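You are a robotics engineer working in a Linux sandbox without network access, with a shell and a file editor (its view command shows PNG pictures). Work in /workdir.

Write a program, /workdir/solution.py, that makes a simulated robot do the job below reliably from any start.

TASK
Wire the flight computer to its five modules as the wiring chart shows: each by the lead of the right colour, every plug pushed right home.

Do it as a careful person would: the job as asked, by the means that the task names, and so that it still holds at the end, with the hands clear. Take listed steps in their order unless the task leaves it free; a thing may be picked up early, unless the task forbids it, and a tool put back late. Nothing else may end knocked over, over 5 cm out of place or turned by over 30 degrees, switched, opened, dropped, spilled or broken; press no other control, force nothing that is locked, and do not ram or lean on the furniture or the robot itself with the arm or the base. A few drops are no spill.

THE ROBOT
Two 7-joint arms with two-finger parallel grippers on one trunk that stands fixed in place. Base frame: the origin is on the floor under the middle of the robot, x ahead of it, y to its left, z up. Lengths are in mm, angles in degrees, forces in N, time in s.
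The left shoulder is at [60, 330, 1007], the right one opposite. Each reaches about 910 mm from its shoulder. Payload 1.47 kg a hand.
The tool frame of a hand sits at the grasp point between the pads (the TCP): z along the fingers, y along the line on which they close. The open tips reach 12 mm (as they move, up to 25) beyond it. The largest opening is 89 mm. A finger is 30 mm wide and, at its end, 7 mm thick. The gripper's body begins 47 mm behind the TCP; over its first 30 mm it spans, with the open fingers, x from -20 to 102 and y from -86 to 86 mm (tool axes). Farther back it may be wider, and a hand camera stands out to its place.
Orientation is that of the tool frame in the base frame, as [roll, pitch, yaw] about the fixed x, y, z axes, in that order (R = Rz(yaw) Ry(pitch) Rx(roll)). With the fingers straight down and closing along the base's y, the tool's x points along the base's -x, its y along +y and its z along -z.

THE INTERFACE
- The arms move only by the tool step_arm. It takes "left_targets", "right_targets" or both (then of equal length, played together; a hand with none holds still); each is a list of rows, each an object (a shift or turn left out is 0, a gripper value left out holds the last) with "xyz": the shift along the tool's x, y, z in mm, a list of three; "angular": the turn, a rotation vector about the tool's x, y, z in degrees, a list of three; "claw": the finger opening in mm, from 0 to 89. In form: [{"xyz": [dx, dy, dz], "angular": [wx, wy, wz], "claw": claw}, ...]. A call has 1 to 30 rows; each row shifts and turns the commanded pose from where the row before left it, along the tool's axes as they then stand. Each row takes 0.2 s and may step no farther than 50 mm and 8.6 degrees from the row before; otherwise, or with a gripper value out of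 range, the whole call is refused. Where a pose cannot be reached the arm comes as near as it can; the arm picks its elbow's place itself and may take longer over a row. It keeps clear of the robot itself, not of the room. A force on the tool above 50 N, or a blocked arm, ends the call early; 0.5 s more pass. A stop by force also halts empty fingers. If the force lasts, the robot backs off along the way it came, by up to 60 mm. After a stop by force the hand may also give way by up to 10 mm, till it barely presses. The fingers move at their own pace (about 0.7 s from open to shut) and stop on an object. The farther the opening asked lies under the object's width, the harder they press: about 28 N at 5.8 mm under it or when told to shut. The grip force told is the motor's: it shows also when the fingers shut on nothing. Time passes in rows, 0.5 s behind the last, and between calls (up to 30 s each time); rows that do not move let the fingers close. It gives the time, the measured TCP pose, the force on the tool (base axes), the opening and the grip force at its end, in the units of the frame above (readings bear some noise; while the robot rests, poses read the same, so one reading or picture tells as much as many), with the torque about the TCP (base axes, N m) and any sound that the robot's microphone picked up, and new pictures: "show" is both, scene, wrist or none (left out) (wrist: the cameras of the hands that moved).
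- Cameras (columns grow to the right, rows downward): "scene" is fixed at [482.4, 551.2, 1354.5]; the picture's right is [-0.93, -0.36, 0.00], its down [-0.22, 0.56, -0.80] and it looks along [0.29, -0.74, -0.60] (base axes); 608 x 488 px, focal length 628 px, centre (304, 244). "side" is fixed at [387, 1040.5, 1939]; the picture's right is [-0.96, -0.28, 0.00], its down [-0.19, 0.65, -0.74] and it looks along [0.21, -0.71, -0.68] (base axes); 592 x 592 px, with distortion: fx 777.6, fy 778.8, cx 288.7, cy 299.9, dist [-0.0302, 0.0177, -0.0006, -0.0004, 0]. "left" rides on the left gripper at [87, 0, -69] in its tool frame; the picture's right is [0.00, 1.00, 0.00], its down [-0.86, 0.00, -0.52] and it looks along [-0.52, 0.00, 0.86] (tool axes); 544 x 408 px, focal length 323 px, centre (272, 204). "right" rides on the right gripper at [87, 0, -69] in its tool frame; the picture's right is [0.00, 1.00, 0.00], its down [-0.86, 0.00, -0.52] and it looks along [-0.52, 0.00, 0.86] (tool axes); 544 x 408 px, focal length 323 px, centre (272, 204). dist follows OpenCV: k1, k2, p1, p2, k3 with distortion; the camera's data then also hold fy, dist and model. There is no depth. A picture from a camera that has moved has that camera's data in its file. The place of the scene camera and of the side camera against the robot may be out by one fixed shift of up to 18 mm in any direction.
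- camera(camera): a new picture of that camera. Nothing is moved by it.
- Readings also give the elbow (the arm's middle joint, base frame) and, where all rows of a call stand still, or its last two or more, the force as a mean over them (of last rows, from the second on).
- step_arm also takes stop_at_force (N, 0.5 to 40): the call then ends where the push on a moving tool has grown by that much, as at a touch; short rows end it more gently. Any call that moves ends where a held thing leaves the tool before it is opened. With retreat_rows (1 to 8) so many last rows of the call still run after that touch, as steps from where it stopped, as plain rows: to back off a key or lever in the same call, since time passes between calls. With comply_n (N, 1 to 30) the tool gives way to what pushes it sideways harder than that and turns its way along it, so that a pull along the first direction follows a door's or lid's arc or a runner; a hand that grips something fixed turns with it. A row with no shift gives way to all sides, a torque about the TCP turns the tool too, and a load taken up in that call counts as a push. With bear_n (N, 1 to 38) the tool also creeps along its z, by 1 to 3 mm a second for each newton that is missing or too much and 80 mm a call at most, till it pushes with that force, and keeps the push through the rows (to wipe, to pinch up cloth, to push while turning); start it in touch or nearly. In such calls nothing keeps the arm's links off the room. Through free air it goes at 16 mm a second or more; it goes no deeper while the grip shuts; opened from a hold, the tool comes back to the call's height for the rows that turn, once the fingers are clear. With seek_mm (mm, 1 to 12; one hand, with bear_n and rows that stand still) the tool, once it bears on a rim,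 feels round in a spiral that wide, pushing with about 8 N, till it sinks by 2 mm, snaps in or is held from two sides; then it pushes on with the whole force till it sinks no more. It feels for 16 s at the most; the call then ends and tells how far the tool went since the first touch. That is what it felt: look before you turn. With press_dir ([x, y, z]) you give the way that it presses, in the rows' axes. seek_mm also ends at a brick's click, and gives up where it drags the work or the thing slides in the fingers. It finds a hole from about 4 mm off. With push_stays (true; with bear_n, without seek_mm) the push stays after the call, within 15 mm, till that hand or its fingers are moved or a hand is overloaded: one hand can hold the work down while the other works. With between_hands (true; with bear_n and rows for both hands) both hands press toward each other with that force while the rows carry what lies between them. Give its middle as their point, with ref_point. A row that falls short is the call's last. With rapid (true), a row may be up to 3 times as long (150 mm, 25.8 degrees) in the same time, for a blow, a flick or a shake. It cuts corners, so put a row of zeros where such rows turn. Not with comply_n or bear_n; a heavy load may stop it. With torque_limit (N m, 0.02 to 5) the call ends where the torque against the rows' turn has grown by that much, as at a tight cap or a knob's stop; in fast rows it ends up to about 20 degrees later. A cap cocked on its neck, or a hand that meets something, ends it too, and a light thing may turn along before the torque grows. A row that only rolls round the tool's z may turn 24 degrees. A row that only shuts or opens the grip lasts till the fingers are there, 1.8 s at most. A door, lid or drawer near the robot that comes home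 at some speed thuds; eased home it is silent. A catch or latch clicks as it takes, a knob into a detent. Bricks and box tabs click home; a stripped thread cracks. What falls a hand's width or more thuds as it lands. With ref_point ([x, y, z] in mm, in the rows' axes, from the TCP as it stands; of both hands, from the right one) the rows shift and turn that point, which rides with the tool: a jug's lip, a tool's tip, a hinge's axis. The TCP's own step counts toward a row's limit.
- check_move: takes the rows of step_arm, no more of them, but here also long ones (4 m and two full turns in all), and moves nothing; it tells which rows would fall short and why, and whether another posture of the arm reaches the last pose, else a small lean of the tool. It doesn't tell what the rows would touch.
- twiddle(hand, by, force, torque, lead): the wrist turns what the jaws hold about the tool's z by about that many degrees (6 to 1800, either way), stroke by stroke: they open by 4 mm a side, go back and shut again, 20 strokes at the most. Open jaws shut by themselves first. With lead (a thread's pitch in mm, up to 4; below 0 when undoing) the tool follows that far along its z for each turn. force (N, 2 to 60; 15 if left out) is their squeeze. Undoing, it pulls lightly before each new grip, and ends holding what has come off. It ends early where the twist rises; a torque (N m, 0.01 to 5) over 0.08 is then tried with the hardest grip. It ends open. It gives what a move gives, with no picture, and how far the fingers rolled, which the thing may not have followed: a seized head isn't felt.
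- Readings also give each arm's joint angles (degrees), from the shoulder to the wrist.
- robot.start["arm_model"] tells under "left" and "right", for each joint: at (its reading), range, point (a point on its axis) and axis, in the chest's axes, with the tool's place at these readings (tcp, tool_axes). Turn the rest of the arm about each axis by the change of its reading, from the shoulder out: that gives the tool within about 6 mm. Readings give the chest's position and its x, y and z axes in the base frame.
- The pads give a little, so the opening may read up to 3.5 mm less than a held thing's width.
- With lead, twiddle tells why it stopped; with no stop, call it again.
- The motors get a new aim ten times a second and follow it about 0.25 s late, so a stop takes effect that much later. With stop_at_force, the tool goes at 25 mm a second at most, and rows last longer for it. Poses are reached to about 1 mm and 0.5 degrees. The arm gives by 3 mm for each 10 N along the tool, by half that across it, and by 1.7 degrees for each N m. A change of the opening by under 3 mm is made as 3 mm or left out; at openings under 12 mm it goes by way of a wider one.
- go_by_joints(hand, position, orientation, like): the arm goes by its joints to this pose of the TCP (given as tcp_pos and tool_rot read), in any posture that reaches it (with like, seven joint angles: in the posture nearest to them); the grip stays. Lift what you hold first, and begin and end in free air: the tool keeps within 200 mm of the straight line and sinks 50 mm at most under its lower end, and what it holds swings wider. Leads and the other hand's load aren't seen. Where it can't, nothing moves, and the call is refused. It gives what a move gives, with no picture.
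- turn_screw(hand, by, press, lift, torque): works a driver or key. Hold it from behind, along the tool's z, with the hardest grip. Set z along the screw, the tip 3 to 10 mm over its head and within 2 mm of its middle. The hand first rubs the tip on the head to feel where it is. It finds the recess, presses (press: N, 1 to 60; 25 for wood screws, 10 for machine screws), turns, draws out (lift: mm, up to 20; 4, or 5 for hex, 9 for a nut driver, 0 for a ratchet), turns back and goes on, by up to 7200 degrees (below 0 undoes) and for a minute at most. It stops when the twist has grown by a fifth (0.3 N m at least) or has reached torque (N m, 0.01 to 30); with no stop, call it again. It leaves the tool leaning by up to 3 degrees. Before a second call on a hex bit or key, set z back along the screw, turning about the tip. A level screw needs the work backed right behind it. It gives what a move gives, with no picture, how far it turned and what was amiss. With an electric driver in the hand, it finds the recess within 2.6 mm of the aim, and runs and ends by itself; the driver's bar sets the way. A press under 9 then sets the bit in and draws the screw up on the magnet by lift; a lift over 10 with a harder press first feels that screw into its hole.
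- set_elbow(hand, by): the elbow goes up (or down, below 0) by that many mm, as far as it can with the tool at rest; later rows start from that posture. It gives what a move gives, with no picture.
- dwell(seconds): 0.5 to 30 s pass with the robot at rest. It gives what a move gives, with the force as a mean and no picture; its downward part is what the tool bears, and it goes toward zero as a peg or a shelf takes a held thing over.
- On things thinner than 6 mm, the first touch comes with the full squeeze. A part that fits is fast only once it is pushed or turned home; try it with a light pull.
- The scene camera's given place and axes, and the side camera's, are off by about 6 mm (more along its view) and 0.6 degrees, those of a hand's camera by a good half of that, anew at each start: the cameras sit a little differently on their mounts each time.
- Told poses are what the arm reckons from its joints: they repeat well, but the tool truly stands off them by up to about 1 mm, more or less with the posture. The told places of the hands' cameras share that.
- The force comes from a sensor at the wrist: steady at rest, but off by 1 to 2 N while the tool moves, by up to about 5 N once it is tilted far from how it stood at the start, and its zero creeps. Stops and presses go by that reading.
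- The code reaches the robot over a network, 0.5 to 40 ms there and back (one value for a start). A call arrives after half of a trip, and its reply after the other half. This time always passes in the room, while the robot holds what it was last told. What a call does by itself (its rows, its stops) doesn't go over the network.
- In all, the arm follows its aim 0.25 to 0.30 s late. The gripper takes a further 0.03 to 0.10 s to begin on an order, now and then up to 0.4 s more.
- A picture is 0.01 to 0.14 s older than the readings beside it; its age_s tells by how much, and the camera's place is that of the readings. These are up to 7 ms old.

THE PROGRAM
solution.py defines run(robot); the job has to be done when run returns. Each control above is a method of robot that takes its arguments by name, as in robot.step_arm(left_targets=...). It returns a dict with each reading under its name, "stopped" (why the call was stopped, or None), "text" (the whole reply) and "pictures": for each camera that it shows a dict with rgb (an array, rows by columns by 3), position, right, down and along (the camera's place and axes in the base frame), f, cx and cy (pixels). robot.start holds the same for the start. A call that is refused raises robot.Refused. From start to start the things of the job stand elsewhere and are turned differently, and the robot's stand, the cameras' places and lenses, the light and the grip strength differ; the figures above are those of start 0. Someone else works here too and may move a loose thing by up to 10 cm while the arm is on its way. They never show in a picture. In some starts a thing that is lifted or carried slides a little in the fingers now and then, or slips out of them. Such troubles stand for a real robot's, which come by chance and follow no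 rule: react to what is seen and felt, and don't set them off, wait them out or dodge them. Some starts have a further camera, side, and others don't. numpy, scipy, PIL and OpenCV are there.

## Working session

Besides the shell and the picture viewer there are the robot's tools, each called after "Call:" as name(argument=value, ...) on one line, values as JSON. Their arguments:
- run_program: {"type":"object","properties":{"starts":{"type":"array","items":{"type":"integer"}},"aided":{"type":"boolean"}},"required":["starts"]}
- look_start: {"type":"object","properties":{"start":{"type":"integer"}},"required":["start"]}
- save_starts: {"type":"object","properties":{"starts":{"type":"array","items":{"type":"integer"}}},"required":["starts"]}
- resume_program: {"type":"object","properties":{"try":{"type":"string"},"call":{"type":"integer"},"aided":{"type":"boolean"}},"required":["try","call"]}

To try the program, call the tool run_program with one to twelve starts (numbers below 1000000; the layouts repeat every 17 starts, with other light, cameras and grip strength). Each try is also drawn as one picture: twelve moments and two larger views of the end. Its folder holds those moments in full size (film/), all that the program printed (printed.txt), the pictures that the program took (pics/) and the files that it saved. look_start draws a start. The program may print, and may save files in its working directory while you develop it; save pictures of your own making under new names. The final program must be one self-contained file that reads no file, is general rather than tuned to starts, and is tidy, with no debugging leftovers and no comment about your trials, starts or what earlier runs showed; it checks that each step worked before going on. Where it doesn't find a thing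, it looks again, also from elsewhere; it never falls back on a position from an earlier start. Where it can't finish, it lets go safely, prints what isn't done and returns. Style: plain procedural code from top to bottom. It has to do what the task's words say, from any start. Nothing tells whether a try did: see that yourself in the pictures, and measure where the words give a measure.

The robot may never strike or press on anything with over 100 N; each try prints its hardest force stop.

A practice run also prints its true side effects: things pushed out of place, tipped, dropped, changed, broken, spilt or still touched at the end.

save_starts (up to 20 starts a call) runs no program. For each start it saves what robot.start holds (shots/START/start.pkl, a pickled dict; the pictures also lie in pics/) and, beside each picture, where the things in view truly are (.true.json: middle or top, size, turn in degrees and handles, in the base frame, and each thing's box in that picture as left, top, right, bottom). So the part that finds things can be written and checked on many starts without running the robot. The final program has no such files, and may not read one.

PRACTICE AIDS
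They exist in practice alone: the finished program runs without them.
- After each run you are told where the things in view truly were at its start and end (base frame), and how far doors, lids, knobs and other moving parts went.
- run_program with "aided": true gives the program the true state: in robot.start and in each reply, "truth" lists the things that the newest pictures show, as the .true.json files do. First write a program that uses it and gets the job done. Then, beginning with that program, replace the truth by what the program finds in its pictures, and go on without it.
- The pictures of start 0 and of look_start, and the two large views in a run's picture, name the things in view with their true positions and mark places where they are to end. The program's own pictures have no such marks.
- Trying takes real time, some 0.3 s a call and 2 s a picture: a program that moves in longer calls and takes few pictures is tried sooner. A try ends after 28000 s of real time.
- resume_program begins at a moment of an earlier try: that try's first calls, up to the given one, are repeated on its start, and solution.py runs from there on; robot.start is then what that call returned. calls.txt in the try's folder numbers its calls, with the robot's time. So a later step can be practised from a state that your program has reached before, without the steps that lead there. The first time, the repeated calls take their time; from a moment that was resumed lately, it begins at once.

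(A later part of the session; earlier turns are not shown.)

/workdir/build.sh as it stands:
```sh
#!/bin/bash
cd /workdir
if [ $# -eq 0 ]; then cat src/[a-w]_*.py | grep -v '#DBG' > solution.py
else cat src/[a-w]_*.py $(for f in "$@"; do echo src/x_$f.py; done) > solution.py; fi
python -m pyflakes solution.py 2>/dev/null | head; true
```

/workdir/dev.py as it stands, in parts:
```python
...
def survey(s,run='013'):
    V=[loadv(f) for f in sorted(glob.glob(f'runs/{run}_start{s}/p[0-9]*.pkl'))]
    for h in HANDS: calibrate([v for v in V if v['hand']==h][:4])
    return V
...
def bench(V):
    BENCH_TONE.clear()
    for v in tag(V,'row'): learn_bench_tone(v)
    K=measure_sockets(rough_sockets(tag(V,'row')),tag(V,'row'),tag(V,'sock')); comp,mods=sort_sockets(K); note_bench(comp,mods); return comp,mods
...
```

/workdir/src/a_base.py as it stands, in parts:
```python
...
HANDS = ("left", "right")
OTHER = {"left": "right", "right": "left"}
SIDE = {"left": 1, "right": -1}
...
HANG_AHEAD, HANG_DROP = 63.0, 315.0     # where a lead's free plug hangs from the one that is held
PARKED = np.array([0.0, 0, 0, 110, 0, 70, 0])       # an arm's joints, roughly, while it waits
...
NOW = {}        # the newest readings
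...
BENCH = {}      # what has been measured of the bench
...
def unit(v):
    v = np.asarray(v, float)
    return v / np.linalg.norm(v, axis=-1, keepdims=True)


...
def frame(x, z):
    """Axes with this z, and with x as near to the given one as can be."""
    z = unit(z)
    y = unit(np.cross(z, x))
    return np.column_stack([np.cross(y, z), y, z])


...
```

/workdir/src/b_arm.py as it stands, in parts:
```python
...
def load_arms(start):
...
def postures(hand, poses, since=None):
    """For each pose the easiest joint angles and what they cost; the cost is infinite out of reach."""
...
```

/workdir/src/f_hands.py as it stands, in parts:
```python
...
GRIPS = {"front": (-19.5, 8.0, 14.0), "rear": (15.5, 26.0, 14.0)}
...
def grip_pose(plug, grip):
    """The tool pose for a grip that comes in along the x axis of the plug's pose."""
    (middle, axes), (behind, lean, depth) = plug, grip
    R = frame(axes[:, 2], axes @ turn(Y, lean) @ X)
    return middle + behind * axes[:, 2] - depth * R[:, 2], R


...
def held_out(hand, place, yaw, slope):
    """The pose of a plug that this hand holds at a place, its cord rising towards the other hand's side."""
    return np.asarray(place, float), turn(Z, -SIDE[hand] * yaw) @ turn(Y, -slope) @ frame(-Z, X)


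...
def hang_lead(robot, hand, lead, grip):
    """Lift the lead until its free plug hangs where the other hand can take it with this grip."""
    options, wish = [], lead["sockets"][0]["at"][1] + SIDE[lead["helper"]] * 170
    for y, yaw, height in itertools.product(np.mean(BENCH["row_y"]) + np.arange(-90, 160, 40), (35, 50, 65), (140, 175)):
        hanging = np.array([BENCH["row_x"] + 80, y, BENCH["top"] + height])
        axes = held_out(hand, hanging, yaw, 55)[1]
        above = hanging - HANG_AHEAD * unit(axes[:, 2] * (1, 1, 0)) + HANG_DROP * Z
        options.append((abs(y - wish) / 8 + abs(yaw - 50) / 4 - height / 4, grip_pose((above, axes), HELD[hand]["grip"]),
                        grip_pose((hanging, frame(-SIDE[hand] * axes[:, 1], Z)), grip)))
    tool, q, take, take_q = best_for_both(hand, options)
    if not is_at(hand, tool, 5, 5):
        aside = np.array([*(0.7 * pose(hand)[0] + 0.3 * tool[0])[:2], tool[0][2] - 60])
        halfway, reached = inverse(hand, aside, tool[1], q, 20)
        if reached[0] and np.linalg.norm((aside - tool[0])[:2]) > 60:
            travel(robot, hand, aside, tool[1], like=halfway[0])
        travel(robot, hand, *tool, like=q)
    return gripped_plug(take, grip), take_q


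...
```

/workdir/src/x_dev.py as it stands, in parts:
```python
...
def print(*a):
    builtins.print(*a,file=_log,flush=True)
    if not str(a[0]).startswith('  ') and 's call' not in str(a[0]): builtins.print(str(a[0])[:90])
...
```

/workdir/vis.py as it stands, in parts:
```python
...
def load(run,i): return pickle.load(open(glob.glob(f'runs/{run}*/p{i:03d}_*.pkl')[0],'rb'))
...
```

```bash
cd /workdir && cat src/c_see.py src/d_row.py src/e_plug.py
```

```text
# ---------------------------------------------------------------- the hand cameras

# The outline of one open finger in the tool frame, as seen from the camera.
FINGER_EDGES = np.array([
    [[15, 53.3, -22], [15, 53.3, -9]], [[15, 52.3, -3], [15, 52.3, 10]], [[15, 51, 11.5], [15, 47.5, 11.5]],
    [[10, 44.4, 11], [-10, 44.4, 11]], [[-14, 44.4, 7], [-14, 44.4, -22]]])
MOUNTS = {hand: np.zeros(4) for hand in HANDS}      # each camera's shift on its mount, and its roll


def snapshot(robot, hand):
    picture = call(robot, "camera", camera=hand)["pictures"][hand]
    return dict(picture, hand=hand, tool=pose(hand), opening=opening(hand))


def project(view, points):
    """Picture positions of points, as column + 1j * row."""
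    (tcp, R), mount = view["tool"], MOUNTS[view["hand"]]
    d = np.asarray(points, float) - tcp - R @ (CAMERA + mount[:3])
    spot = (d @ view["right"] + 1j * (d @ view["down"])) / np.maximum(d @ view["along"], 1)
    return spot * view["f"] * np.exp(-1j * np.radians(mount[3])) + view["cx"] + 1j * view["cy"]


def sight_line(view, spot):
    """The camera's place, and the direction in which it sees a picture position."""
    (tcp, R), mount = view["tool"], MOUNTS[view["hand"]]
    w = (spot - view["cx"] - 1j * view["cy"]) * np.exp(1j * np.radians(mount[3])) / view["f"]
    way = view["along"] + np.multiply.outer(w.real, view["right"]) + np.multiply.outer(w.imag, view["down"])
    return tcp + R @ (CAMERA + mount[:3]), unit(way)


def at_height(view, spot, z):
    eye, way = sight_line(view, spot)
    return eye + way * (z - eye[2]) / np.minimum(way[..., 2:], -1e-3)


def crossing(lines):
    """The point nearest to all sight lines, and how far it lies off the farthest of them."""
    across = [np.eye(3) - np.outer(way, way) for _, way in lines]
    point = np.linalg.lstsq(sum(across), sum(M @ eye for M, (eye, _) in zip(across, lines)), rcond=None)[0]
    return point, max(np.linalg.norm(M @ (point - eye)) for M, (eye, _) in zip(across, lines))


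def sample(image, spots):
    return ndimage.map_coordinates(image, [spots.imag, spots.real], order=1, mode="nearest")


def calibrate(views):
    """Find how a camera sits on its mount from the outline of its own open fingers."""
    grey = np.mean([np.sqrt(np.minimum(view["rgb"].max(2), 130).astype(np.float32)) for view in views], 0)
    edges = np.concatenate([FINGER_EDGES, FINGER_EDGES[:, ::-1] * (1, -1, 1)])
    points = np.linspace(edges[:, 0], edges[:, 1], 10, axis=1) - CAMERA
    axes, view = turn(Y, -CAMERA_TILT) @ np.column_stack([Y, -X, Z]), views[0]

    def contrast(mounts, image, gap):
        d = (points - mounts[:, None, None, :3]) @ axes
        spots = (d[..., 0] + 1j * d[..., 1]) / d[..., 2] * np.exp(-1j * np.radians(mounts[:, 3, None, None]))
        spots = spots * view["f"] + view["cx"] + 1j * view["cy"]
        out = 1j * gap * np.exp(1j * np.angle(spots[..., -1:] - spots[..., :1]))
        return (sample(image, spots + out) - sample(image, spots - out)).mean((1, 2))

    rough, fine = (cv2.GaussianBlur(grey, (0, 0), blur) for blur in (2.2, 0.8))
    mount, _ = search(lambda m: contrast(m, rough, 3), np.zeros(4), (3.5, 3.5, 3.5, 0.3), 6, 600)
    MOUNTS[view["hand"]], _ = search(lambda m: contrast(m, fine, 1), mount, (0.5, 0.5, 0.5, 0.2), 10, 100)


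def unhidden(view):
    """The pixels that the hand's own fingers do not cover."""
    mask, (tcp, R), inner = np.ones(view["rgb"].shape[:2], np.uint8), view["tool"], view["opening"] / 2 - 1
    end = 13 + (FINGER_END - 11) * (1 - (view["opening"] / 89) ** 2)
    for side in (-1, 1):
        for outer, z0, z1 in ((13, -30, 0), (45, -60, -32)):
            corners = np.array(list(itertools.product((-16, 17), (inner, inner + outer), (end + z0, end + z1))))
            spots = project(view, tcp + corners * (1, side, 1) @ R.T)
            cv2.fillConvexPoly(mask, cv2.convexHull(np.int32(np.column_stack([spots.real, spots.imag]))), 0)
    return mask


def flatten(view, image, points):
    """The image as it shows on a grid of points."""
    spots = project(view, points).astype(np.complex64)
    return cv2.remap(image, spots.real.copy(), spots.imag.copy(), cv2.INTER_LINEAR)


def plan_grid(xs, ys, z):
    return np.stack(np.broadcast_arrays(xs[:, None], ys, z), -1)


# ---------------------------------------------------------------- colours

# log(red / green) and log(blue / green) of each colour, over those of the bench top.
TINTS = {"white": (-0.10, 0.18), "yellow": (0.07, -0.80), "green": (-0.83, -0.28),
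         "blue": (-0.51, 0.78), "red": (1.00, 0.20)}
BENCH_TONE = {}     # the bench top's colour in each camera


def tones(view):
    """Per pixel: the two tints and the lightness, all against the bench top."""
    logs = np.log(cv2.GaussianBlur(view["rgb"].astype(np.float32), (0, 0), 0.5) + 6)
    mix = np.float32([[1, 0, 1 / 3], [-1, -1, 1 / 3], [0, 1, 1 / 3]])
    return logs @ mix - BENCH_TONE.get(view["hand"], 0)


def learn_bench_tone(view):
    grid = plan_grid(np.arange(640.0, 860, 4), np.arange(-400.0, 100, 4), BENCH_HEIGHT)
    seen = flatten(view, unhidden(view), grid) > 0
    BENCH_TONE[view["hand"]] = np.median(flatten(view, tones(view), grid)[seen], 0)


def colour_index(tone):
    """Which of the tints each tone is nearest to."""
    return np.linalg.norm(tone[..., None, :2] - np.float32(list(TINTS.values())), axis=-1).argmin(-1)


# ---------------------------------------------------------------- the sockets

def socket_marks(view, xs, ys):
    """How much each place on the plane of the modules' tops looks like a mark on a plain surface."""
    grid = plan_grid(xs, ys, BENCH_HEIGHT + MODULE_HEIGHT)
    grey = cv2.GaussianBlur(flatten(view, np.log(view["rgb"].max(2) + np.float32(15)), grid), (0, 0), 0.8)
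    edge = np.hypot(*np.gradient(grey))
    inner, gap, outer = (cv2.boxFilter(edge, -1, size, normalize=False) for size in ((11, 15), (17, 19), (35, 23)))
    marks = cv2.GaussianBlur((inner / 165) / ((outer - gap) / 482 + 0.004), (0, 0), 1.5)
    return marks * cv2.erode(flatten(view, unhidden(view), grid), np.ones((25, 37), np.uint8))


def rough_sockets(views):
    """The ten strongest marks that lie on one line across the bench, from left to right."""
    xs, ys = np.arange(480.0, 700), np.arange(-620.0, 400)
    marks = np.max([socket_marks(view, xs, ys) for view in views], 0)
    rows, columns = np.nonzero((marks == ndimage.maximum_filter(marks, (21, 61))) & (marks > 4))
    found = np.column_stack([xs[rows], ys[columns], np.full(len(rows), BENCH_HEIGHT + MODULE_HEIGHT)])
    strength, best = marks[rows, columns], []
    for a, b in itertools.combinations(found, 2):
        if abs(a[1] - b[1]) > 150:
            near = np.nonzero(np.abs((found - a) @ unit(np.cross(b - a, Z))) < 6)[0]
            best = max(best, near[np.argsort(-strength[near])[:10]], key=lambda picks: strength[picks].sum())
    if len(best) < 10:
        raise Trouble("the ten sockets are not in sight")
    return sorted(found[best], key=lambda point: -point[1])


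def socket_outline(mouth):
    """A filter that answers to the edge of a socket with this mouth, at 5 px a mm."""
    x, y = np.abs(np.mgrid[-45:46, -45:46] / 5)
    long, short = np.array(mouth) / 2
    outside = np.hypot(x, y) - long if long == short else np.maximum(x - long, y - short)
    edge = outside * np.exp(-(outside / 0.7) ** 2)
    return np.float32(np.where(edge > 0, edge / edge[edge > 0].sum(), -edge / edge[edge < 0].sum()))


def sight_socket(view, near, mouth):
    """The sight line to a socket with this mouth near a point, and how clearly it shows."""
    offsets = np.arange(-17, 17.1, 0.2)
    grid = plan_grid(near[0] + offsets, near[1] + offsets, near[2])
    if not flatten(view, unhidden(view), grid).all():
        return None, 0
    grey = flatten(view, view["rgb"].max(2) + np.float32(15), grid)
    answer = np.abs(cv2.matchTemplate(grey / grey.mean(), socket_outline(mouth), cv2.TM_CCORR))
    row, column = np.unravel_index(answer.argmax(), answer.shape)
    return sight_line(view, project(view, grid[row + 45, column + 45])), answer.max()


def measure_sockets(rough, wide_views, close_views):
    """Each socket's kind, its place as either hand finds it, and the tone of the box that it is in."""
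    sockets, heights = [], {hand: [] for hand in HANDS}
    for near in rough:
        views = [view for view in close_views if abs(view["tool"][0][1] - near[1]) < 115]
        sights = {mouth: [sight_socket(view, near, mouth) for view in views] for mouth in MOUTHS}
        mouth = max(MOUTHS, key=lambda mouth: sum(clear for _, clear in sights[mouth]))
        lines = {hand: [line for view, (line, clear) in zip(views, sights[mouth])
                        if clear > 0.07 and view["hand"] == hand] for hand in HANDS}
        if not any(lines.values()):
            raise Trouble(f"no socket shows near {np.round(near)}")
        for hand in HANDS:
            if len(lines[hand]) > 1 and crossing(lines[hand])[1] < 1.5:
                heights[hand].append(crossing(lines[hand])[0][2])
        view = min(wide_views, key=lambda view: abs(view["tool"][0][1] - near[1]))
        beside = plan_grid(near[0] + np.arange(-8.0, 9, 2), near[1] + np.array([-14.0, -11, 11, 14]), near[2])
        tone = np.median(flatten(view, tones(view), beside), (0, 1))
        sockets.append({"kind": MOUTHS[mouth], "lines": lines, "tone": tone})
    if min(map(len, heights.values())) < 2:
        raise Trouble("the sockets' height is unclear")
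    for socket in sockets:
        for hand, lines in socket.pop("lines").items():
            if lines:
                socket[hand] = np.median([eye + way * (np.median(heights[hand]) - eye[2]) / way[2]
                                          for eye, way in lines], 0)
        socket["at"] = np.mean([socket[hand] for hand in HANDS if hand in socket], 0)
    return sockets


def sort_sockets(sockets):
    """The computer's five sockets from left to right, and the modules' sockets by the module's colour."""
    first = min(range(6), key=lambda i: sockets[i]["at"][1] - sockets[i + 4]["at"][1])
    computer, modules = sockets[first:first + 5], {}
    grey = np.median([socket["tone"][2] for socket in computer])
    for socket in sockets[:first] + sockets[first + 5:]:
        colour = list(TINTS)[colour_index(socket["tone"])]
        modules["black" if colour == "white" and socket["tone"][2] < grey - 0.3 else colour] = socket
    if len(modules) < 5:
        raise Trouble("the five modules cannot be told apart")
    return computer, modules


# ---------------------------------------------------------------- the chart

def read_chart(view, module_colours):
    """The chart's rows from the top down: the colour of the lead, and that of the module it runs to."""
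    ys, zs = np.mean(BENCH["row_y"]) + np.arange(300.0, -400, -1), BENCH["table"] + np.arange(400.0, 35, -1)
    grid = np.stack(np.broadcast_arrays(BENCH["wall"], ys, zs[:, None]), -1)
    tone, seen = flatten(view, tones(view), grid), flatten(view, unhidden(view), grid) > 0
    coloured = seen & (np.linalg.norm(tone[..., :2] - TINTS["white"], axis=2) > 0.4)
    masks = {name: coloured & (colour_index(tone) == i) for i, name in enumerate(TINTS) if name != "white"}
    masks["black"] = seen & ~coloured & (tone[..., 2] < np.percentile(tone[seen][:, 2], 70) - 0.75)
    depth = ndimage.median_filter(coloured.sum(0), 25) / max(np.percentile(coloured.sum(0), 95), 1)
    columns = (np.abs(depth - 0.3) < 0.2, 5, TINTS), (depth > 0.6, 27, module_colours)
    found = [{}, {}]
    for heights, (column, thickness, names) in zip(found, columns):
        for name in set(names) - {"white"}:
            cover = ndimage.uniform_filter1d(masks[name][:, column].sum(1) / max(column.sum(), 1), thickness)
            if cover.max() < 0.4:
                raise Trouble(f"nothing {name} shows on the chart")
            heights[name] = cover.argmax()
    marks = sorted([*found[0].values(), *found[1].values()])
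    rows = np.array([mark for mark, before in zip(marks, [-99] + marks) if mark - before > 16])
    leads, modules = ({np.abs(rows - mark).argmin(): name for name, mark in heights.items()} for heights in found)
    if len(rows) != 5 or len(leads) != 4 or len(modules) != 4:
        raise Trouble("the chart's five rows are unclear")
    return [(leads.get(row, "white"), modules.get(row, "white")) for row in range(5)]


def note_bench(computer, modules):
    """Keep the measures of the bench, and the boxes that stand on it with their colours."""
    places = np.array(sorted((socket["at"] for socket in [*computer, *modules.values()]), key=lambda at: at[1]))
    ahead, (row_x, _, top) = unit(np.cross((places[-1] - places[0]) * (1, 1, 0), Z)), places.mean(0)
    BENCH.update(row_x=row_x, row_y=(places[0, 1], places[-1, 1]), top=top, table=top - MODULE_HEIGHT,
                 wall=row_x + BENCH_DEPTH, axes=frame(ahead, Z), boxes=[], spans=[],
                 x=(row_x - 85, row_x + 295), y=(places[0, 1] - 250, places[-1, 1] + 55))
    for shade, socket in [("grey", computer[2]), *modules.items()]:
        width = computer[0]["at"][1] - computer[4]["at"][1] + 44 if shade == "grey" else 54
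        for length, height, inset in ((66, MODULE_HEIGHT + 1, 0), (96, 4, 16)):
            middle = socket["at"] - 6 * ahead + (height / 2 - MODULE_HEIGHT) * Z
            BENCH["boxes"].append((shade, middle, np.array([length, width - inset, height])))


def ground(points):
    """The height of the bench, or of what stands fixed on it, under each point."""
    heights = np.full(points.shape[:-1], BENCH["table"])
    for _, middle, size in BENCH["boxes"]:
        inside = (np.abs((points - middle) @ BENCH["axes"]) < size / 2 + 2)[..., :2].all(-1)
        heights[inside] = np.maximum(heights[inside], middle[2] + size[2] / 2)
    return heights


# ---------------------------------------------------------------- the plugs

# How far towards its full tint a pixel is that lies on the very edge of a plug.
EDGE_SHARE = {"white": 0.6, "yellow": 0.5, "green": 0.38, "blue": 0.45, "red": 0.38}


def box_corners(middle, size, axes=np.eye(3)):
    return middle + (np.array(list(itertools.product((-0.5, 0.5), repeat=3))) * size) @ axes.T


def paint(image, view, corners, value):
    """Fill the outline that a convex thing has in the picture."""
    if ((corners - sight_line(view, 0j)[0]) @ view["along"]).min() > 10:
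        spots = project(view, corners)
        cv2.fillConvexPoly(image, cv2.convexHull(np.int32(np.column_stack([spots.real, spots.imag]).round())), value)


def beyond_bench(view):
    if "beyond" not in view:
        rows, columns = np.indices(view["rgb"].shape[:2])
        x, y, _ = np.moveaxis(at_height(view, columns + 1j * rows, BENCH["table"]), -1, 0)
        view["beyond"] = np.uint8((x != np.clip(x, *BENCH["x"])) | (y != np.clip(y, *BENCH["y"])))
    return view["beyond"]


def colour_score(view, colour):
    """Per pixel: 1 where it shows this colour of lead, -1 where it does not, 0 where that cannot be told."""
    tone, tint = tones(view), np.float32(TINTS[colour])
    along, across = (tone[..., :2] @ axis / (tint @ tint) for axis in (tint, tint[::-1] * np.float32([1, -1])))
    score = np.clip((along - EDGE_SHARE[colour]) * 4, -1, 1)
    if colour == "white":
        foreign = (np.linalg.norm(tone[..., :2] - tint, axis=2) > 0.22) | (tone[..., 2] < -0.7)
    else:
        foreign = np.abs(across) > 0.15 + 0.3 * np.abs(along)
    score = np.where(foreign, np.minimum(score, -0.4), score)
    blind = beyond_bench(view).copy()
    for shade, middle, size in BENCH["boxes"]:
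        if shade == colour or (colour == "white" and shade != "yellow"):
            paint(blind, view, box_corners(middle, size, BENCH["axes"]), 1)
    score[(blind > 0) & (score > -0.5) | (unhidden(view) == 0)] = 0
    return np.float32(score)


def blurred(view, score, near, blur):
    """The score smoothed by that many mm at the distance of a point."""
    depth = max((near - sight_line(view, 0j)[0]) @ view["along"], 40)
    return cv2.GaussianBlur(score, (0, 0), blur * view["f"] / depth)


def outline_score(views, scores, lead, middles, axes, spacing):
    """The area in mm2 of the lead's colour, less that of others, that plugs in these poses cover in a picture."""
    size, total = np.array(lead["body"]) - (0.8, 0.8, 0), 0        # a little less for the rounded edges
    lines = [((np.arange(n) + 0.5) / n - 0.5) * length for length in size for n in [int(np.ceil(length / spacing))]]
    stubs = [((0, 0, 1.5 + 3 * i), 3 * width) for i, width in enumerate((7, 6.5, 5.5, 5, 4, 3, 2))]
    if lead["colour"] == "white":       # bare metal has the tint of white
        stubs += [((0, y, -z), 9) for y in (-3, 0, 3) for z in np.arange(1.5, lead["tip"], 3)]
    stub, stub_area = np.array([point for point, _ in stubs], float), np.array([area for _, area in stubs])
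    for view, score in zip(views, scores):
        to_eye = np.einsum("nij,ni->nj", axes, unit(sight_line(view, 0j)[0] - middles))
        points, areas = [], []
        for k in range(3):
            face = np.array(list(itertools.product(*(lines[:k] + [[size[k] / 2]] + lines[k + 1:]))))
            points.append(face * np.where(to_eye < 0, -1, 1)[:, None])
            areas.append(np.repeat(np.abs(to_eye[:, k, None]) * size.prod() / size[k] / len(face), len(face), 1))
        slope = np.hypot(to_eye[:, 0], to_eye[:, 1])[:, None]
        in_sight = np.clip((np.abs(stub[:, 2]) * slope - size[0] / 2 * np.abs(to_eye[:, 2:])) / 3 + 0.5, 0, 1)
        points.append(np.broadcast_to(stub + np.sign(stub) * size / 2 * Z, (len(axes), *stub.shape)))
        areas.append(stub_area * slope * in_sight)
        spots = middles[:, None] + np.concatenate(points, 1) @ axes.transpose(0, 2, 1)
        total = total + (flatten(view, score, spots) * np.concatenate(areas, 1)).sum(1)
    return total / len(views)


def refine_plug(views, scores, lead, middle, axes, spread, blur, rounds=8, count=120):
    """Shift and turn a plug's body, by about spread (mm, tilt, roll), until it fits the pictures best."""
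    smooth = [blurred(view, score, middle, blur) for view, score in zip(views, scores)]

    def moved(change):
        middles = middle + change[..., :3]
        turned = axes @ Rotation.from_rotvec(change[..., 3:], degrees=True).as_matrix()
        lowest = middles[..., 2:] - np.abs(turned[..., 2, :]) @ (np.array(lead["body"])[:, None] / 2)
        return middles + np.maximum(BENCH["table"] - 0.5 - lowest, 0) * Z, turned

    change, fit = search(lambda change: outline_score(views, smooth, lead, *moved(change), 2.2 * blur),
                         np.zeros(6), np.repeat(spread, (3, 2, 1)), rounds, count)
    return *moved(change), fit


def likely_places(views, scores, xs, ys, zs):
    """Where something as thick as a plug shows in all the pictures, the clearest place first."""
    grid = np.array([plan_grid(xs, ys, z) for z in zs])
    seen = [flatten(view, blurred(view, score, grid[0].mean((0, 1)), 4), grid.reshape(-1, len(ys), 3))
            for view, score in zip(views, scores)]
    lift = grid[..., 2] - ground(grid[0])
    votes = np.sum(seen, 0).reshape(lift.shape) - np.where(lift < 3, 9, np.minimum(lift / 150, 0.5))
    peaks = np.nonzero((votes == ndimage.maximum_filter(votes, (15, 9, 9))) & (votes > 0.2))
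    return grid[peaks][np.argsort(-votes[peaks])]


def shown_share(views, scores, lead, middle, axes):
    """From 1 where the pictures show a plug in this pose down to -1 where they show none."""
    both = [outline_score(views, images, lead, middle[None], axes[None], 2)[0]
            for images in (scores, [np.ones_like(score) for score in scores])]
    return both[0] / max(both[1], 1)


def fit_plug(views, scores, lead, near):
    """The pose of the plug at this rough place."""
    tails = np.array([turn(Z, yaw) @ turn(Y, -rise) @ X for rise in (-30, 0, 30, 60) for yaw in range(0, 360, 20)])
    tries = [(near + shift * tail, frame(Z, tail)) for tail in tails for shift in (-6, 0, 6)]
    smooth = [blurred(view, score, near, 2) for view, score in zip(views, scores)]
    middle, axes = tries[outline_score(views, smooth, lead, *map(np.array, zip(*tries)), 4).argmax()]
    fits = [refine_plug(views, scores, lead, middle, axes @ flip, (3, 12, 25), 1.6, 6)
            for flip in (np.eye(3), turn(X, 180))]
    middle, axes, _ = max(fits, key=lambda fit: fit[2])
    fits = [refine_plug(views, scores, lead, middle, axes @ turn(Z, roll), (0.8, 4, 12), 0.9)
            for roll in range(0, 90 if lead["kind"] == "round" else 180, 45)]
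    return max(fits, key=lambda fit: fit[2])[:2]


def loose_plugs(views, lead, xs, ys, most):
    """The poses of the lead's plugs that the pictures show in this part of the bench."""
    scores, plugs = [colour_score(view, lead["colour"]) for view in views], []
    for near in likely_places(views, scores, xs, ys, BENCH["table"] + np.arange(6, 100, 4))[:most + 2]:
        if len(plugs) < most and all(np.linalg.norm(near - middle) > 15 for middle, _ in plugs):
            plug = fit_plug(views, scores, lead, near)
            if shown_share(views, scores, lead, *plug) > 0.3:
                plugs.append(plug)
    return plugs


def hanging_plug(views, lead, near, axes):
    """The pose of the plug that hangs near this point, and is likely to be turned like these axes."""
    scores, offsets = [colour_score(view, lead["colour"]) for view in views], np.arange(-60, 61, 2.5)
    for place in likely_places(views, scores, *(near[:, None] + offsets))[:2]:
        middle, upright, _ = refine_plug(views, scores, lead, place, axes, (3, 4, 5), 1.6)
        fits = {roll: refine_plug(views, scores, lead, middle, upright @ turn(Z, roll), (0.8, 3, 10), 0.9)
                for roll in ((0, 45) if lead["kind"] == "round" else (0, 45, 90, -45))}
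        plug = fits[max(fits, key=lambda roll: fits[roll][2] * (1.03 if roll == 0 else 1))][:2]
        if shown_share(views, scores, lead, *plug) > 0.4:
            return plug
    raise Trouble("no plug is seen hanging")


def clutter(views, points):
    """At which of the points all the pictures show a part of some lead."""
    for view in views:
        if "leads" not in view:
            view["leads"] = np.float32(np.max([colour_score(view, colour) for colour in TINTS], 0) > 0.2)
    return np.min([flatten(view, view["leads"], points) for view in views], 0)
```

```bash
cd /workdir && cat src/x_dev.py dev.py lg.sh pv.py; cat src/x_e2.py
```

```text
import pickle, builtins
_N=[0]; _snapshot=snapshot; CALLS=[0]; _call=call; TRUTH=[]
def call(robot,control,**a):
    r=_call(robot,control,**a); CALLS[0]+=1
    heard=[l for l in r['text'].split('\n') if l.startswith('heard')]
    if heard and 'snap' not in heard[0]: print('   !!',CALLS[0],heard)
    if r['stopped'] and 'it sank' not in r['stopped']: print('   !! stopped',CALLS[0],control,r['stopped'][:110])
    return r
def snapshot(robot,hand):
    v=_snapshot(robot,hand); d=dict(v); d['S']={k:w for k,w in NOW.items() if k not in('text','arm_model')}; d['mounts']=dict(MOUNTS)
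    d['ctx']=dict(BENCH={k:(list(w) if k=='boxes' else w) for k,w in BENCH.items() if k!='views'},BENCH_TONE=dict(BENCH_TONE),HELD=dict(HELD)); d['call']=CALLS[0]
    pickle.dump(d,open(f'p{_N[0]:03d}_{hand}.pkl','wb')); _N[0]+=1
    TRUTH[:]=NOW.get('truth',[])
    return v
def truth_error(lead,m,A):
    T=[t for t in TRUTH if t['name']==lead['colour']+' plug']
    if not T: return ''
    t=min(T,key=lambda t:np.linalg.norm(t['centre']-m)); tip={'red':10}.get(lead['colour'],lead['tip'])
    e=m-t['centre']-A[:,2]*(tip+13.5-(tip+38)/2)
    return f"err {e} tilt {t.get('tilt')} yaw {t.get('yaw')} z {t.get('foot_top_z')}"
_log=open('log.txt','w')
def print(*a):
    builtins.print(*a,file=_log,flush=True)
    if not str(a[0]).startswith('  ') and 's call' not in str(a[0]): builtins.print(str(a[0])[:90])
np.set_printoptions(precision=1,suppress=True,linewidth=200)

def report(robot):
    call(robot,'camera',camera='scene')
    print('  END',[(t['name'][0],t['centre'],t.get('tilt')) for t in NOW.get('truth',[]) if 'plug' in t['name']])
import pickle,glob,time,json,os,sys
for _f in sorted(glob.glob('/workdir/src/[a-w]_*.py')): exec(compile(open(_f).read(),_f,'exec'))
np.set_printoptions(precision=1,suppress=True,linewidth=200)
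def loadv(f):
    p=pickle.load(open(f,'rb'))
    if 'tool' not in p:
        h='left' if '_left' in f else 'right'; S=p['S']
        p.update(hand=h,tool=(np.array(S[h+'_tcp_pos']),Rotation.from_euler('xyz',S[h+'_tool_rot'],degrees=True).as_matrix()),opening=S[h+'_opening'])
    p['name']=os.path.basename(f)[:-4]
    return p
def survey(s,run='013'):
    V=[loadv(f) for f in sorted(glob.glob(f'runs/{run}_start{s}/p[0-9]*.pkl'))]
    for h in HANDS: calibrate([v for v in V if v['hand']==h][:4])
    return V
def tag(V,t): return [v for v in V if v['name'].endswith(t)]
def save(ims,cols=1,name='a'):
    ims=[np.asarray(i) for i in ims]; ims=[np.dstack([i]*3) if i.ndim==2 else i for i in ims]
    H=max(i.shape[0] for i in ims);W=max(i.shape[1] for i in ims)
    ims=[np.pad(np.clip(i,0,255).astype(np.uint8),((0,H-i.shape[0]),(0,W-i.shape[1]),(0,0))) for i in ims]
    while len(ims)%cols: ims.append(ims[0]*0)
    cv2.imwrite(f'v/{name}.png',np.vstack([np.hstack(ims[i:i+cols]) for i in range(0,len(ims),cols)])[:,:,::-1])
ST=[1,5,14,19,24,29,30,33]

def bench(V):
    BENCH_TONE.clear()
    for v in tag(V,'row'): learn_bench_tone(v)
    K=measure_sockets(rough_sockets(tag(V,'row')),tag(V,'row'),tag(V,'sock')); comp,mods=sort_sockets(K); note_bench(comp,mods); return comp,mods
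KIND=dict(white='flat',green='square',red='round',blue='round',yellow='round')
def drawbox(v,c,A,kind,s=5,half=32,img=None):
    w=project(v,c); M=np.array([[s,0,-s*(w.real-half)],[0,s,-s*(w.imag-half)]])
    im=cv2.warpAffine(v['rgb'] if img is None else img,M,(2*half*s,2*half*s),flags=cv2.INTER_CUBIC)
    C=(project(v,np.vstack([box_corners(c,KINDS[kind]['body'],A),c+13*A[:,2],c+28*A[:,2]]))-w+half*(1+1j))*s
    for i,j in [(i,j) for i in range(8) for j in range(i) if bin(i^j).count('1')==1]+[(8,9)]:
        cv2.line(im,(int(C[i].real),int(C[i].imag)),(int(C[j].real),int(C[j].imag)),(255,0,255),1,cv2.LINE_AA)
    return im
LEAD={c:dict(KINDS[k],colour=c,kind=k) for c,k in KIND.items()}
def runv(run):
    d=glob.glob(f'runs/{run}*')[0] if not run.startswith('runs') else run
    return [loadv(f) for f in sorted(glob.glob(d+'/p[0-9]*.pkl'))]
def ctx(v):
    MOUNTS.update(v['mounts']); BENCH.clear(); BENCH.update(v['ctx']['BENCH']); BENCH_TONE.update(v['ctx']['BENCH_TONE'])
#!/bin/bash
# lg.sh run start : attempts that went wrong
python - "$@" <<'P'
import sys,re
run=sys.argv[1]
for s in sys.argv[2:]:
    t=open(f'/workdir/runs/{run}_start{s}/log.txt').read()
    print('== start',s)
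    for b in re.split(r'\n(?=\d+s call)',t):
        if 'lead:' in b or '!!' in b or 'clearing' in b:
            print('\n'.join(re.sub(r' +',' ',l)[:170] for l in b.split('\n') if l.strip()))
P
import sys
exec(open('/workdir/dev.py').read())
# pv.py run start i j k ... [ / run start ...]
ims=[]
for part in ' '.join(sys.argv[1:]).split('/'):
    run,s,*idx=part.split()
    for i in idx:
        v=loadv(glob.glob(f'runs/{run}_start{s}/p{int(i):03d}_*.pkl')[0]); im=v['rgb'].copy()
        cv2.putText(im,f"s{s} {i} {v['hand'][0]} c{v.get('call')}",(3,14),0,.5,(255,255,0),1,cv2.LINE_AA); ims.append(im)
save(ims,3 if len(ims)!=4 else 2)
def tp(c):
    return [(t['centre'],t.get('tilt'),t.get('yaw')) for t in TRUTH if t['name']==c+' plug']
def run(robot):
    NOW.update(robot.start); load_arms(robot.start)
    L={l['colour']:l for l in survey_bench(robot)}; park(robot,'right')
    for c,A,rise in (('white','left',40),('blue','right',40),('yellow','left',55)):
        lead=L[c]; B=OTHER[A]
        plugs,views=find_plugs(robot,lead)
        ch=choose_pick(plugs,views,lead,{B:(0,0,0)},[]); pick_up(robot,lead,views,ch); home=pose(A)
        heading=turn(Z,-SIDE[A]*50); hang=np.array([BENCH['row_x']+95,-100,BENCH['top']+120])
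        axes=heading@turn(Y,-rise)@frame(-Z,X)
        m=hang-heading@(95,0,-290)
        def eye(yaw,d,pitch):
            w=turn(Z,SIDE[A]*yaw)@turn(Y,90-pitch)@X
            return viewpoint(hang-d*w,pitch-8,SIDE[A]*yaw)
        travel(robot,A,*grip_pose((np.array([m[0]+40,home[0][1],m[2]]),axes),HELD['grip']))
        travel(robot,A,*grip_pose((m,axes),HELD['grip'])); t0=NOW['time']; print('  held at',m,joints(A),opening(A))
        travel(robot,B,*eye(40,260,45))
        for dt in (0,.5,.5,.5,2,.5,4,.5):
            if dt: call(robot,'dwell',seconds=dt)
            snapshot(robot,B); print('  t',round(NOW['time']-t0,1),tp(c))
        for yaw in (10,70):
            travel(robot,B,*eye(yaw,220,45)); snapshot(robot,B); print('  ',joints(B),tp(c))
        park(robot,B); call(robot,'camera',camera='scene')
        travel(robot,A,*home); slide(robot,A,home[0]-70*Z); let_go(robot,A,lead); park(robot,A)
```

View /workdir/start0/pics/000_scene.png

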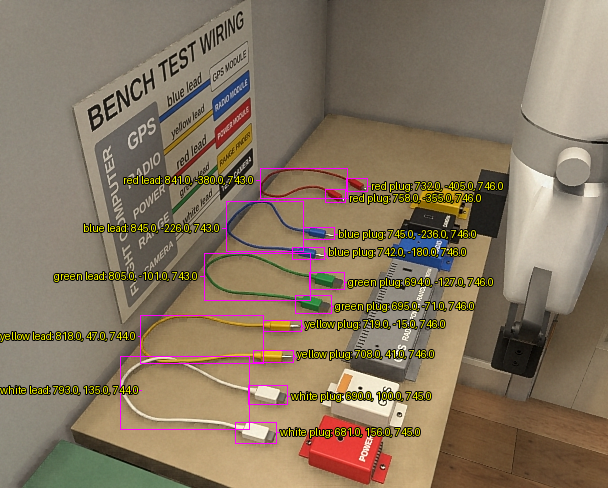

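```bash
cd /workdir && cat > t20.py <<'E'
exec(open('dev.py').read())
st=pickle.load(open('shots/0/start.pkl','rb')); load_arms(st); NOW.update(st)
for h in HANDS: NOW[h+'_joint angles']=PARKED
np.set_printoptions(precision=2)
for h in HANDS:
    m,A=held_out(h,(0,0,0),50,55); print(h,'x',A[:,0],'y',A[:,1],'z',A[:,2]); print(' tool z',grip_pose((m,A),(-19.5,0,20))[1][:,2], 'taker way',-SIDE[h]*A[:,1])
V=survey(14); comp,mods=bench(V); print(BENCH['row_y'])
for hand in HANDS:
  for yaw in (20,35,50,65):
    for height in (110,140,175):
      out=[]
      for y in np.mean(BENCH["row_y"]) + np.arange(-90, 160, 40):
        hanging = np.array([BENCH["row_x"] + 80, y, BENCH["top"] + height])
        axes = held_out(hand, hanging, yaw, 55)[1]
        above = hanging - HANG_AHEAD * unit(axes[:, 2] * (1, 1, 0)) + HANG_DROP * Z
        way=axes[:,1]*np.sign(axes[0,1])
        a=postures(hand,[grip_pose((above, axes), (-19.5,0,20))])[1][0]; b=postures(OTHER[hand],[grip_pose((hanging, frame(way, Z)), GRIPS['rear'])])[1][0]
        out.append(f'{a:4.0f}/{b:<4.0f}')
      print(hand,yaw,height,*out)
E
python t20.py
```

```text
left x [ 0.53 -0.63 -0.57] y [0.77 0.64 0.  ] z [ 0.37 -0.44  0.82]
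 tool z [ 0.53 -0.63 -0.57] taker way [-0.77 -0.64 -0.  ]
right x [ 0.53  0.63 -0.57] y [-0.77  0.64  0.  ] z [0.37 0.44 0.82]
 tool z [ 0.53  0.63 -0.57] taker way [-0.77  0.64  0.  ]
(np.float64(-439.54747933910267), np.float64(95.3192819261679))
left 20 110   20/21     19/21     18/21     16/21     18/22     21/23     21/24  
left 20 140   20/21     19/20     17/20     15/20     16/21     16/22     16/23  
left 20 175   30/20     18/20     17/19     15/19     15/20     14/21     11/22  
left 35 110   18/23     21/23     22/24     22/24     23/25     21/24     23/23  
left 35 140   16/22     16/22     16/23     17/23     18/24     16/25     17/23  
left 35 175   16/21     15/21     12/22     11/22     12/23     11/24     11/25  
left 50 110   19/23     20/22     20/21     19/20     19/20     16/19     14/18  
left 50 140   14/23     15/22     15/21     14/20     14/20     14/19     13/18  
left 50 175   14/23     13/23     13/22     12/20     13/19     14/19     12/19  
left 65 110   19/19     17/18     17/17     16/16     16/17     15/16     15/17  
left 65 140   19/19     17/18     17/17     16/16     15/16     15/16     14/16  
left 65 175   21/19     18/19     16/16     16/16     15/15     14/15     14/16  
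right 20 110   17/35     20/32     23/30     23/29     23/27     24/26     23/25  
right 20 140   12/34     14/31     17/28     17/27     17/26     18/25     17/24  
right 20 175   11/32     11/30     10/27     10/27     11/26     12/25     10/23  
right 35 110   14/42     14/36     14/27     14/24     17/23     20/23     22/23  
right 35 140   13/43     13/37     13/33     13/27     13/24     15/24     16/24  
right 35 175   12/46     12/43     12/36     11/33     11/29     10/26     10/24  
right 50 110   14/35     14/27     13/21     13/18     13/17     14/16     14/17  
right 50 140   14/37     13/29     13/23     13/20     13/18     13/17     13/17  
right 50 175   14/40     13/32     13/26     12/23     12/21     12/18     13/17  
right 65 110   17/38     16/45     15/33     13/25     13/20     13/18     14/17  
right 65 140   18/37     16/41     15/34     14/27     13/21     13/18     14/16  
right 65 175   19/36     17/38     15/36     14/31     13/24     13/20     13/16  
```

```bash
cd /workdir && sed -i 's/frame(-SIDE\[hand\] \* axes\[:, 1\], Z)/frame(SIDE[hand] * axes[:, 1], Z)/' src/f_hands.py && python t19.py && ./build.sh dev
```

```text
blue [584.1  20.6 769.8]
   both #21 cost -8 right [ 605.9 -211.5 1255. ] [  1.  -9.  -2. 101.  48.  57. -66.] other [ 654.5 -134.   966.2] [ 31.  36.   8. 103.  -0. -23.  -5.]
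   both #34 cost -50 right [ 644.1 -237.2  937.6] [  -3.   27.   -2.   92.   43.   71. -113.] other [ 631.5 -192.8  948.7] [ 57.  55.  -0.  76.  62. -40.   9.]
      ways [0.0, 0.64, -0.77] [0.9, -0.34, -0.28]
   both #36 cost 20 left [ 614.2   12.8 1249.5] [28. 18.  1. 58.  3. 75. -6.] other [656.2 -33.5 892. ] [  4.  54.   6. 103. -53. -64.  15.]
red [585.   95.3 770.5]
   both #33 cost -12 right [ 605.9 -131.5 1255. ] [ 11.  -8.  -0. 101.  44.  48. -58.] other [654.5 -54.  966.2] [ 27.  30.  -1. 112. -28. -29.  19.]
   both #34 cost -53 right [ 645.  -162.5  938.3] [   3.   27.    0.   93.   45.   66. -108.] other [ 632.4 -118.1  949.4] [ 46.  44.   6. 100.  44. -46.  24.]
      ways [0.0, 0.64, -0.77] [0.9, -0.34, -0.28]
   both #36 cost 11 left [ 614.2   12.8 1249.5] [28. 18.  1. 58.  3. 75. -6.] other [656.2 -33.5 892. ] [  4.  54.   6. 103. -53. -64.  15.]
yellow [ 584.  -289.6  769.1]
   both #27 cost -9 left [ 605.9  -32.7 1255. ] [ 22.   3.   9.  92.  28.  35. -35.] other [ 654.5 -110.2  966.2] [  4.  25.  -0. 120. -58. -39.  33.]
   both #34 cost -52 left [644.  -31.8 936.9] [ 20.  34.   2.  83.  45.  55. -92.] other [631.4 -76.2 948. ] [ 17.  28.  11. 133.  10. -55.  44.]
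      ways [0.0, -0.64, -0.77] [0.9, 0.34, -0.28]
   both #21 cost -5 right [ 625.  -188.8 1284.5] [  5.  16.   1.  53.  19.  90. -40.] other [ 653.5 -133.2  927. ] [ 29.  52.  11.  99.  -4. -52.  -7.]
green [ 583.9 -439.5  769.1]
   both #3 cost -6 left [ 605.9 -192.7 1255. ] [ 43.  25.  -0.  64.  10.  37. -13.] other [ 654.5 -270.2  966.2] [  -4.    9.    0.  124.  101.   39. -126.]
   both #35 cost -50 left [ 643.9 -182.   929.6] [ 31.  49.   2.  67.  64.  50. -96.] other [ 631.3 -222.   951.9] [  2.  18.   4. 143. -11. -50.  40.]
      ways [0.0, -0.82, -0.57] [0.9, 0.25, -0.36]
   both #1 cost -3 right [ 614.2 -297.  1284.5] [ -5.   7.   1.  66.  18.  85. -37.] other [ 656.2 -250.8  927. ] [ 29.  68.  18.  69. -28. -36.   4.]
blue [583.1 169.9 769. ]
   both #21 cost -13 right [ 605.1  -62.5 1254.4] [ 19.  -5.   1.  99.  38.  42. -49.] other [653.6  15.  965.6] [ 11.  27.   8. 119. -36. -32.  19.]
   both #34 cost -53 right [643.1 -87.9 936.8] [   9.   28.    2.   92.   45.   60. -103.] other [630.5 -43.5 947.9] [ 39.  36.   5. 116.  30. -50.  36.]
      ways [0.0, 0.64, -0.77] [0.9, -0.34, -0.28]
   both #25 cost -2 left [ 613.4   81.8 1283.9] [ 20.  15.   2.  56.   6.  81. -12.] other [655.3  35.5 926.4] [ 11.  51.   8. 102. -46. -57.  15.]
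red [583.2 245.  769. ]
   both #33 cost -10 right [ 605.1   17.5 1254.4] [ 17.   1.  12.  93.  30.  36. -38.] other [653.6  95.  965.6] [  7.  25.  -1. 120. -55. -38.  32.]
   both #34 cost -52 right [643.2 -12.8 936.8] [ 16.  31.   3.  88.  45.  56. -96.] other [630.6  31.6 947.9] [ 25.  30.  10. 128.  18. -54.  41.]
      ways [0.0, 0.64, -0.77] [0.9, -0.34, -0.28]
   both #31 cost -6 left [ 613.4  121.8 1283.9] [ 15.  11.   3.  61.   8.  80. -17.] other [655.3  75.5 926.4] [ 14.  52.  10.  98. -42. -54.  13.]
yellow [ 583.2 -140.6  768.9]
   both #27 cost -12 left [ 605.1  116.2 1254.4] [ 12.  -7.   1. 101.  43.  47. -56.] other [653.6  38.8 965.6] [ 23.  29.   1. 114. -29. -30.  18.]
   both #35 cost -53 left [643.2 117.  929.4] [   2.   30.    2.   95.   61.   67. -118.] other [630.6  77.  951.7] [ 51.  38.  -1. 105.  53. -41.   7.]
      ways [0.0, -0.82, -0.57] [0.9, 0.25, -0.36]
   both #13 cost 2 right [ 613.4  -68.1 1283.9] [ 22.  16.   1.  54.   5.  82. -11.] other [655.3 -21.8 926.4] [ 10.  50.   7. 103. -48. -58.  16.]
green [ 583.4 -291.3  768.9]
   both #3 cost -10 left [ 605.1  -43.8 1254.4] [ 24.   4.   7.  91.  26.  35. -34.] other [ 653.6 -121.2  965.6] [  2.  24.   0. 120. -59. -40.  33.]
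   both #34 cost -52 left [643.4 -33.5 936.7] [ 21.  35.   2.  83.  45.  54. -92.] other [630.9 -77.8 947.8] [ 17.  28.  11. 133.   9. -55.  44.]
      ways [0.0, -0.64, -0.77] [0.9, 0.34, -0.28]
   both #3 cost -7 right [ 624.1 -159.8 1283.9] [  8.  16.   2.  52.  18.  89. -37.] other [ 652.7 -104.2  926.4] [ 26.  50.  11. 104.  -7. -55.  -5.]
```

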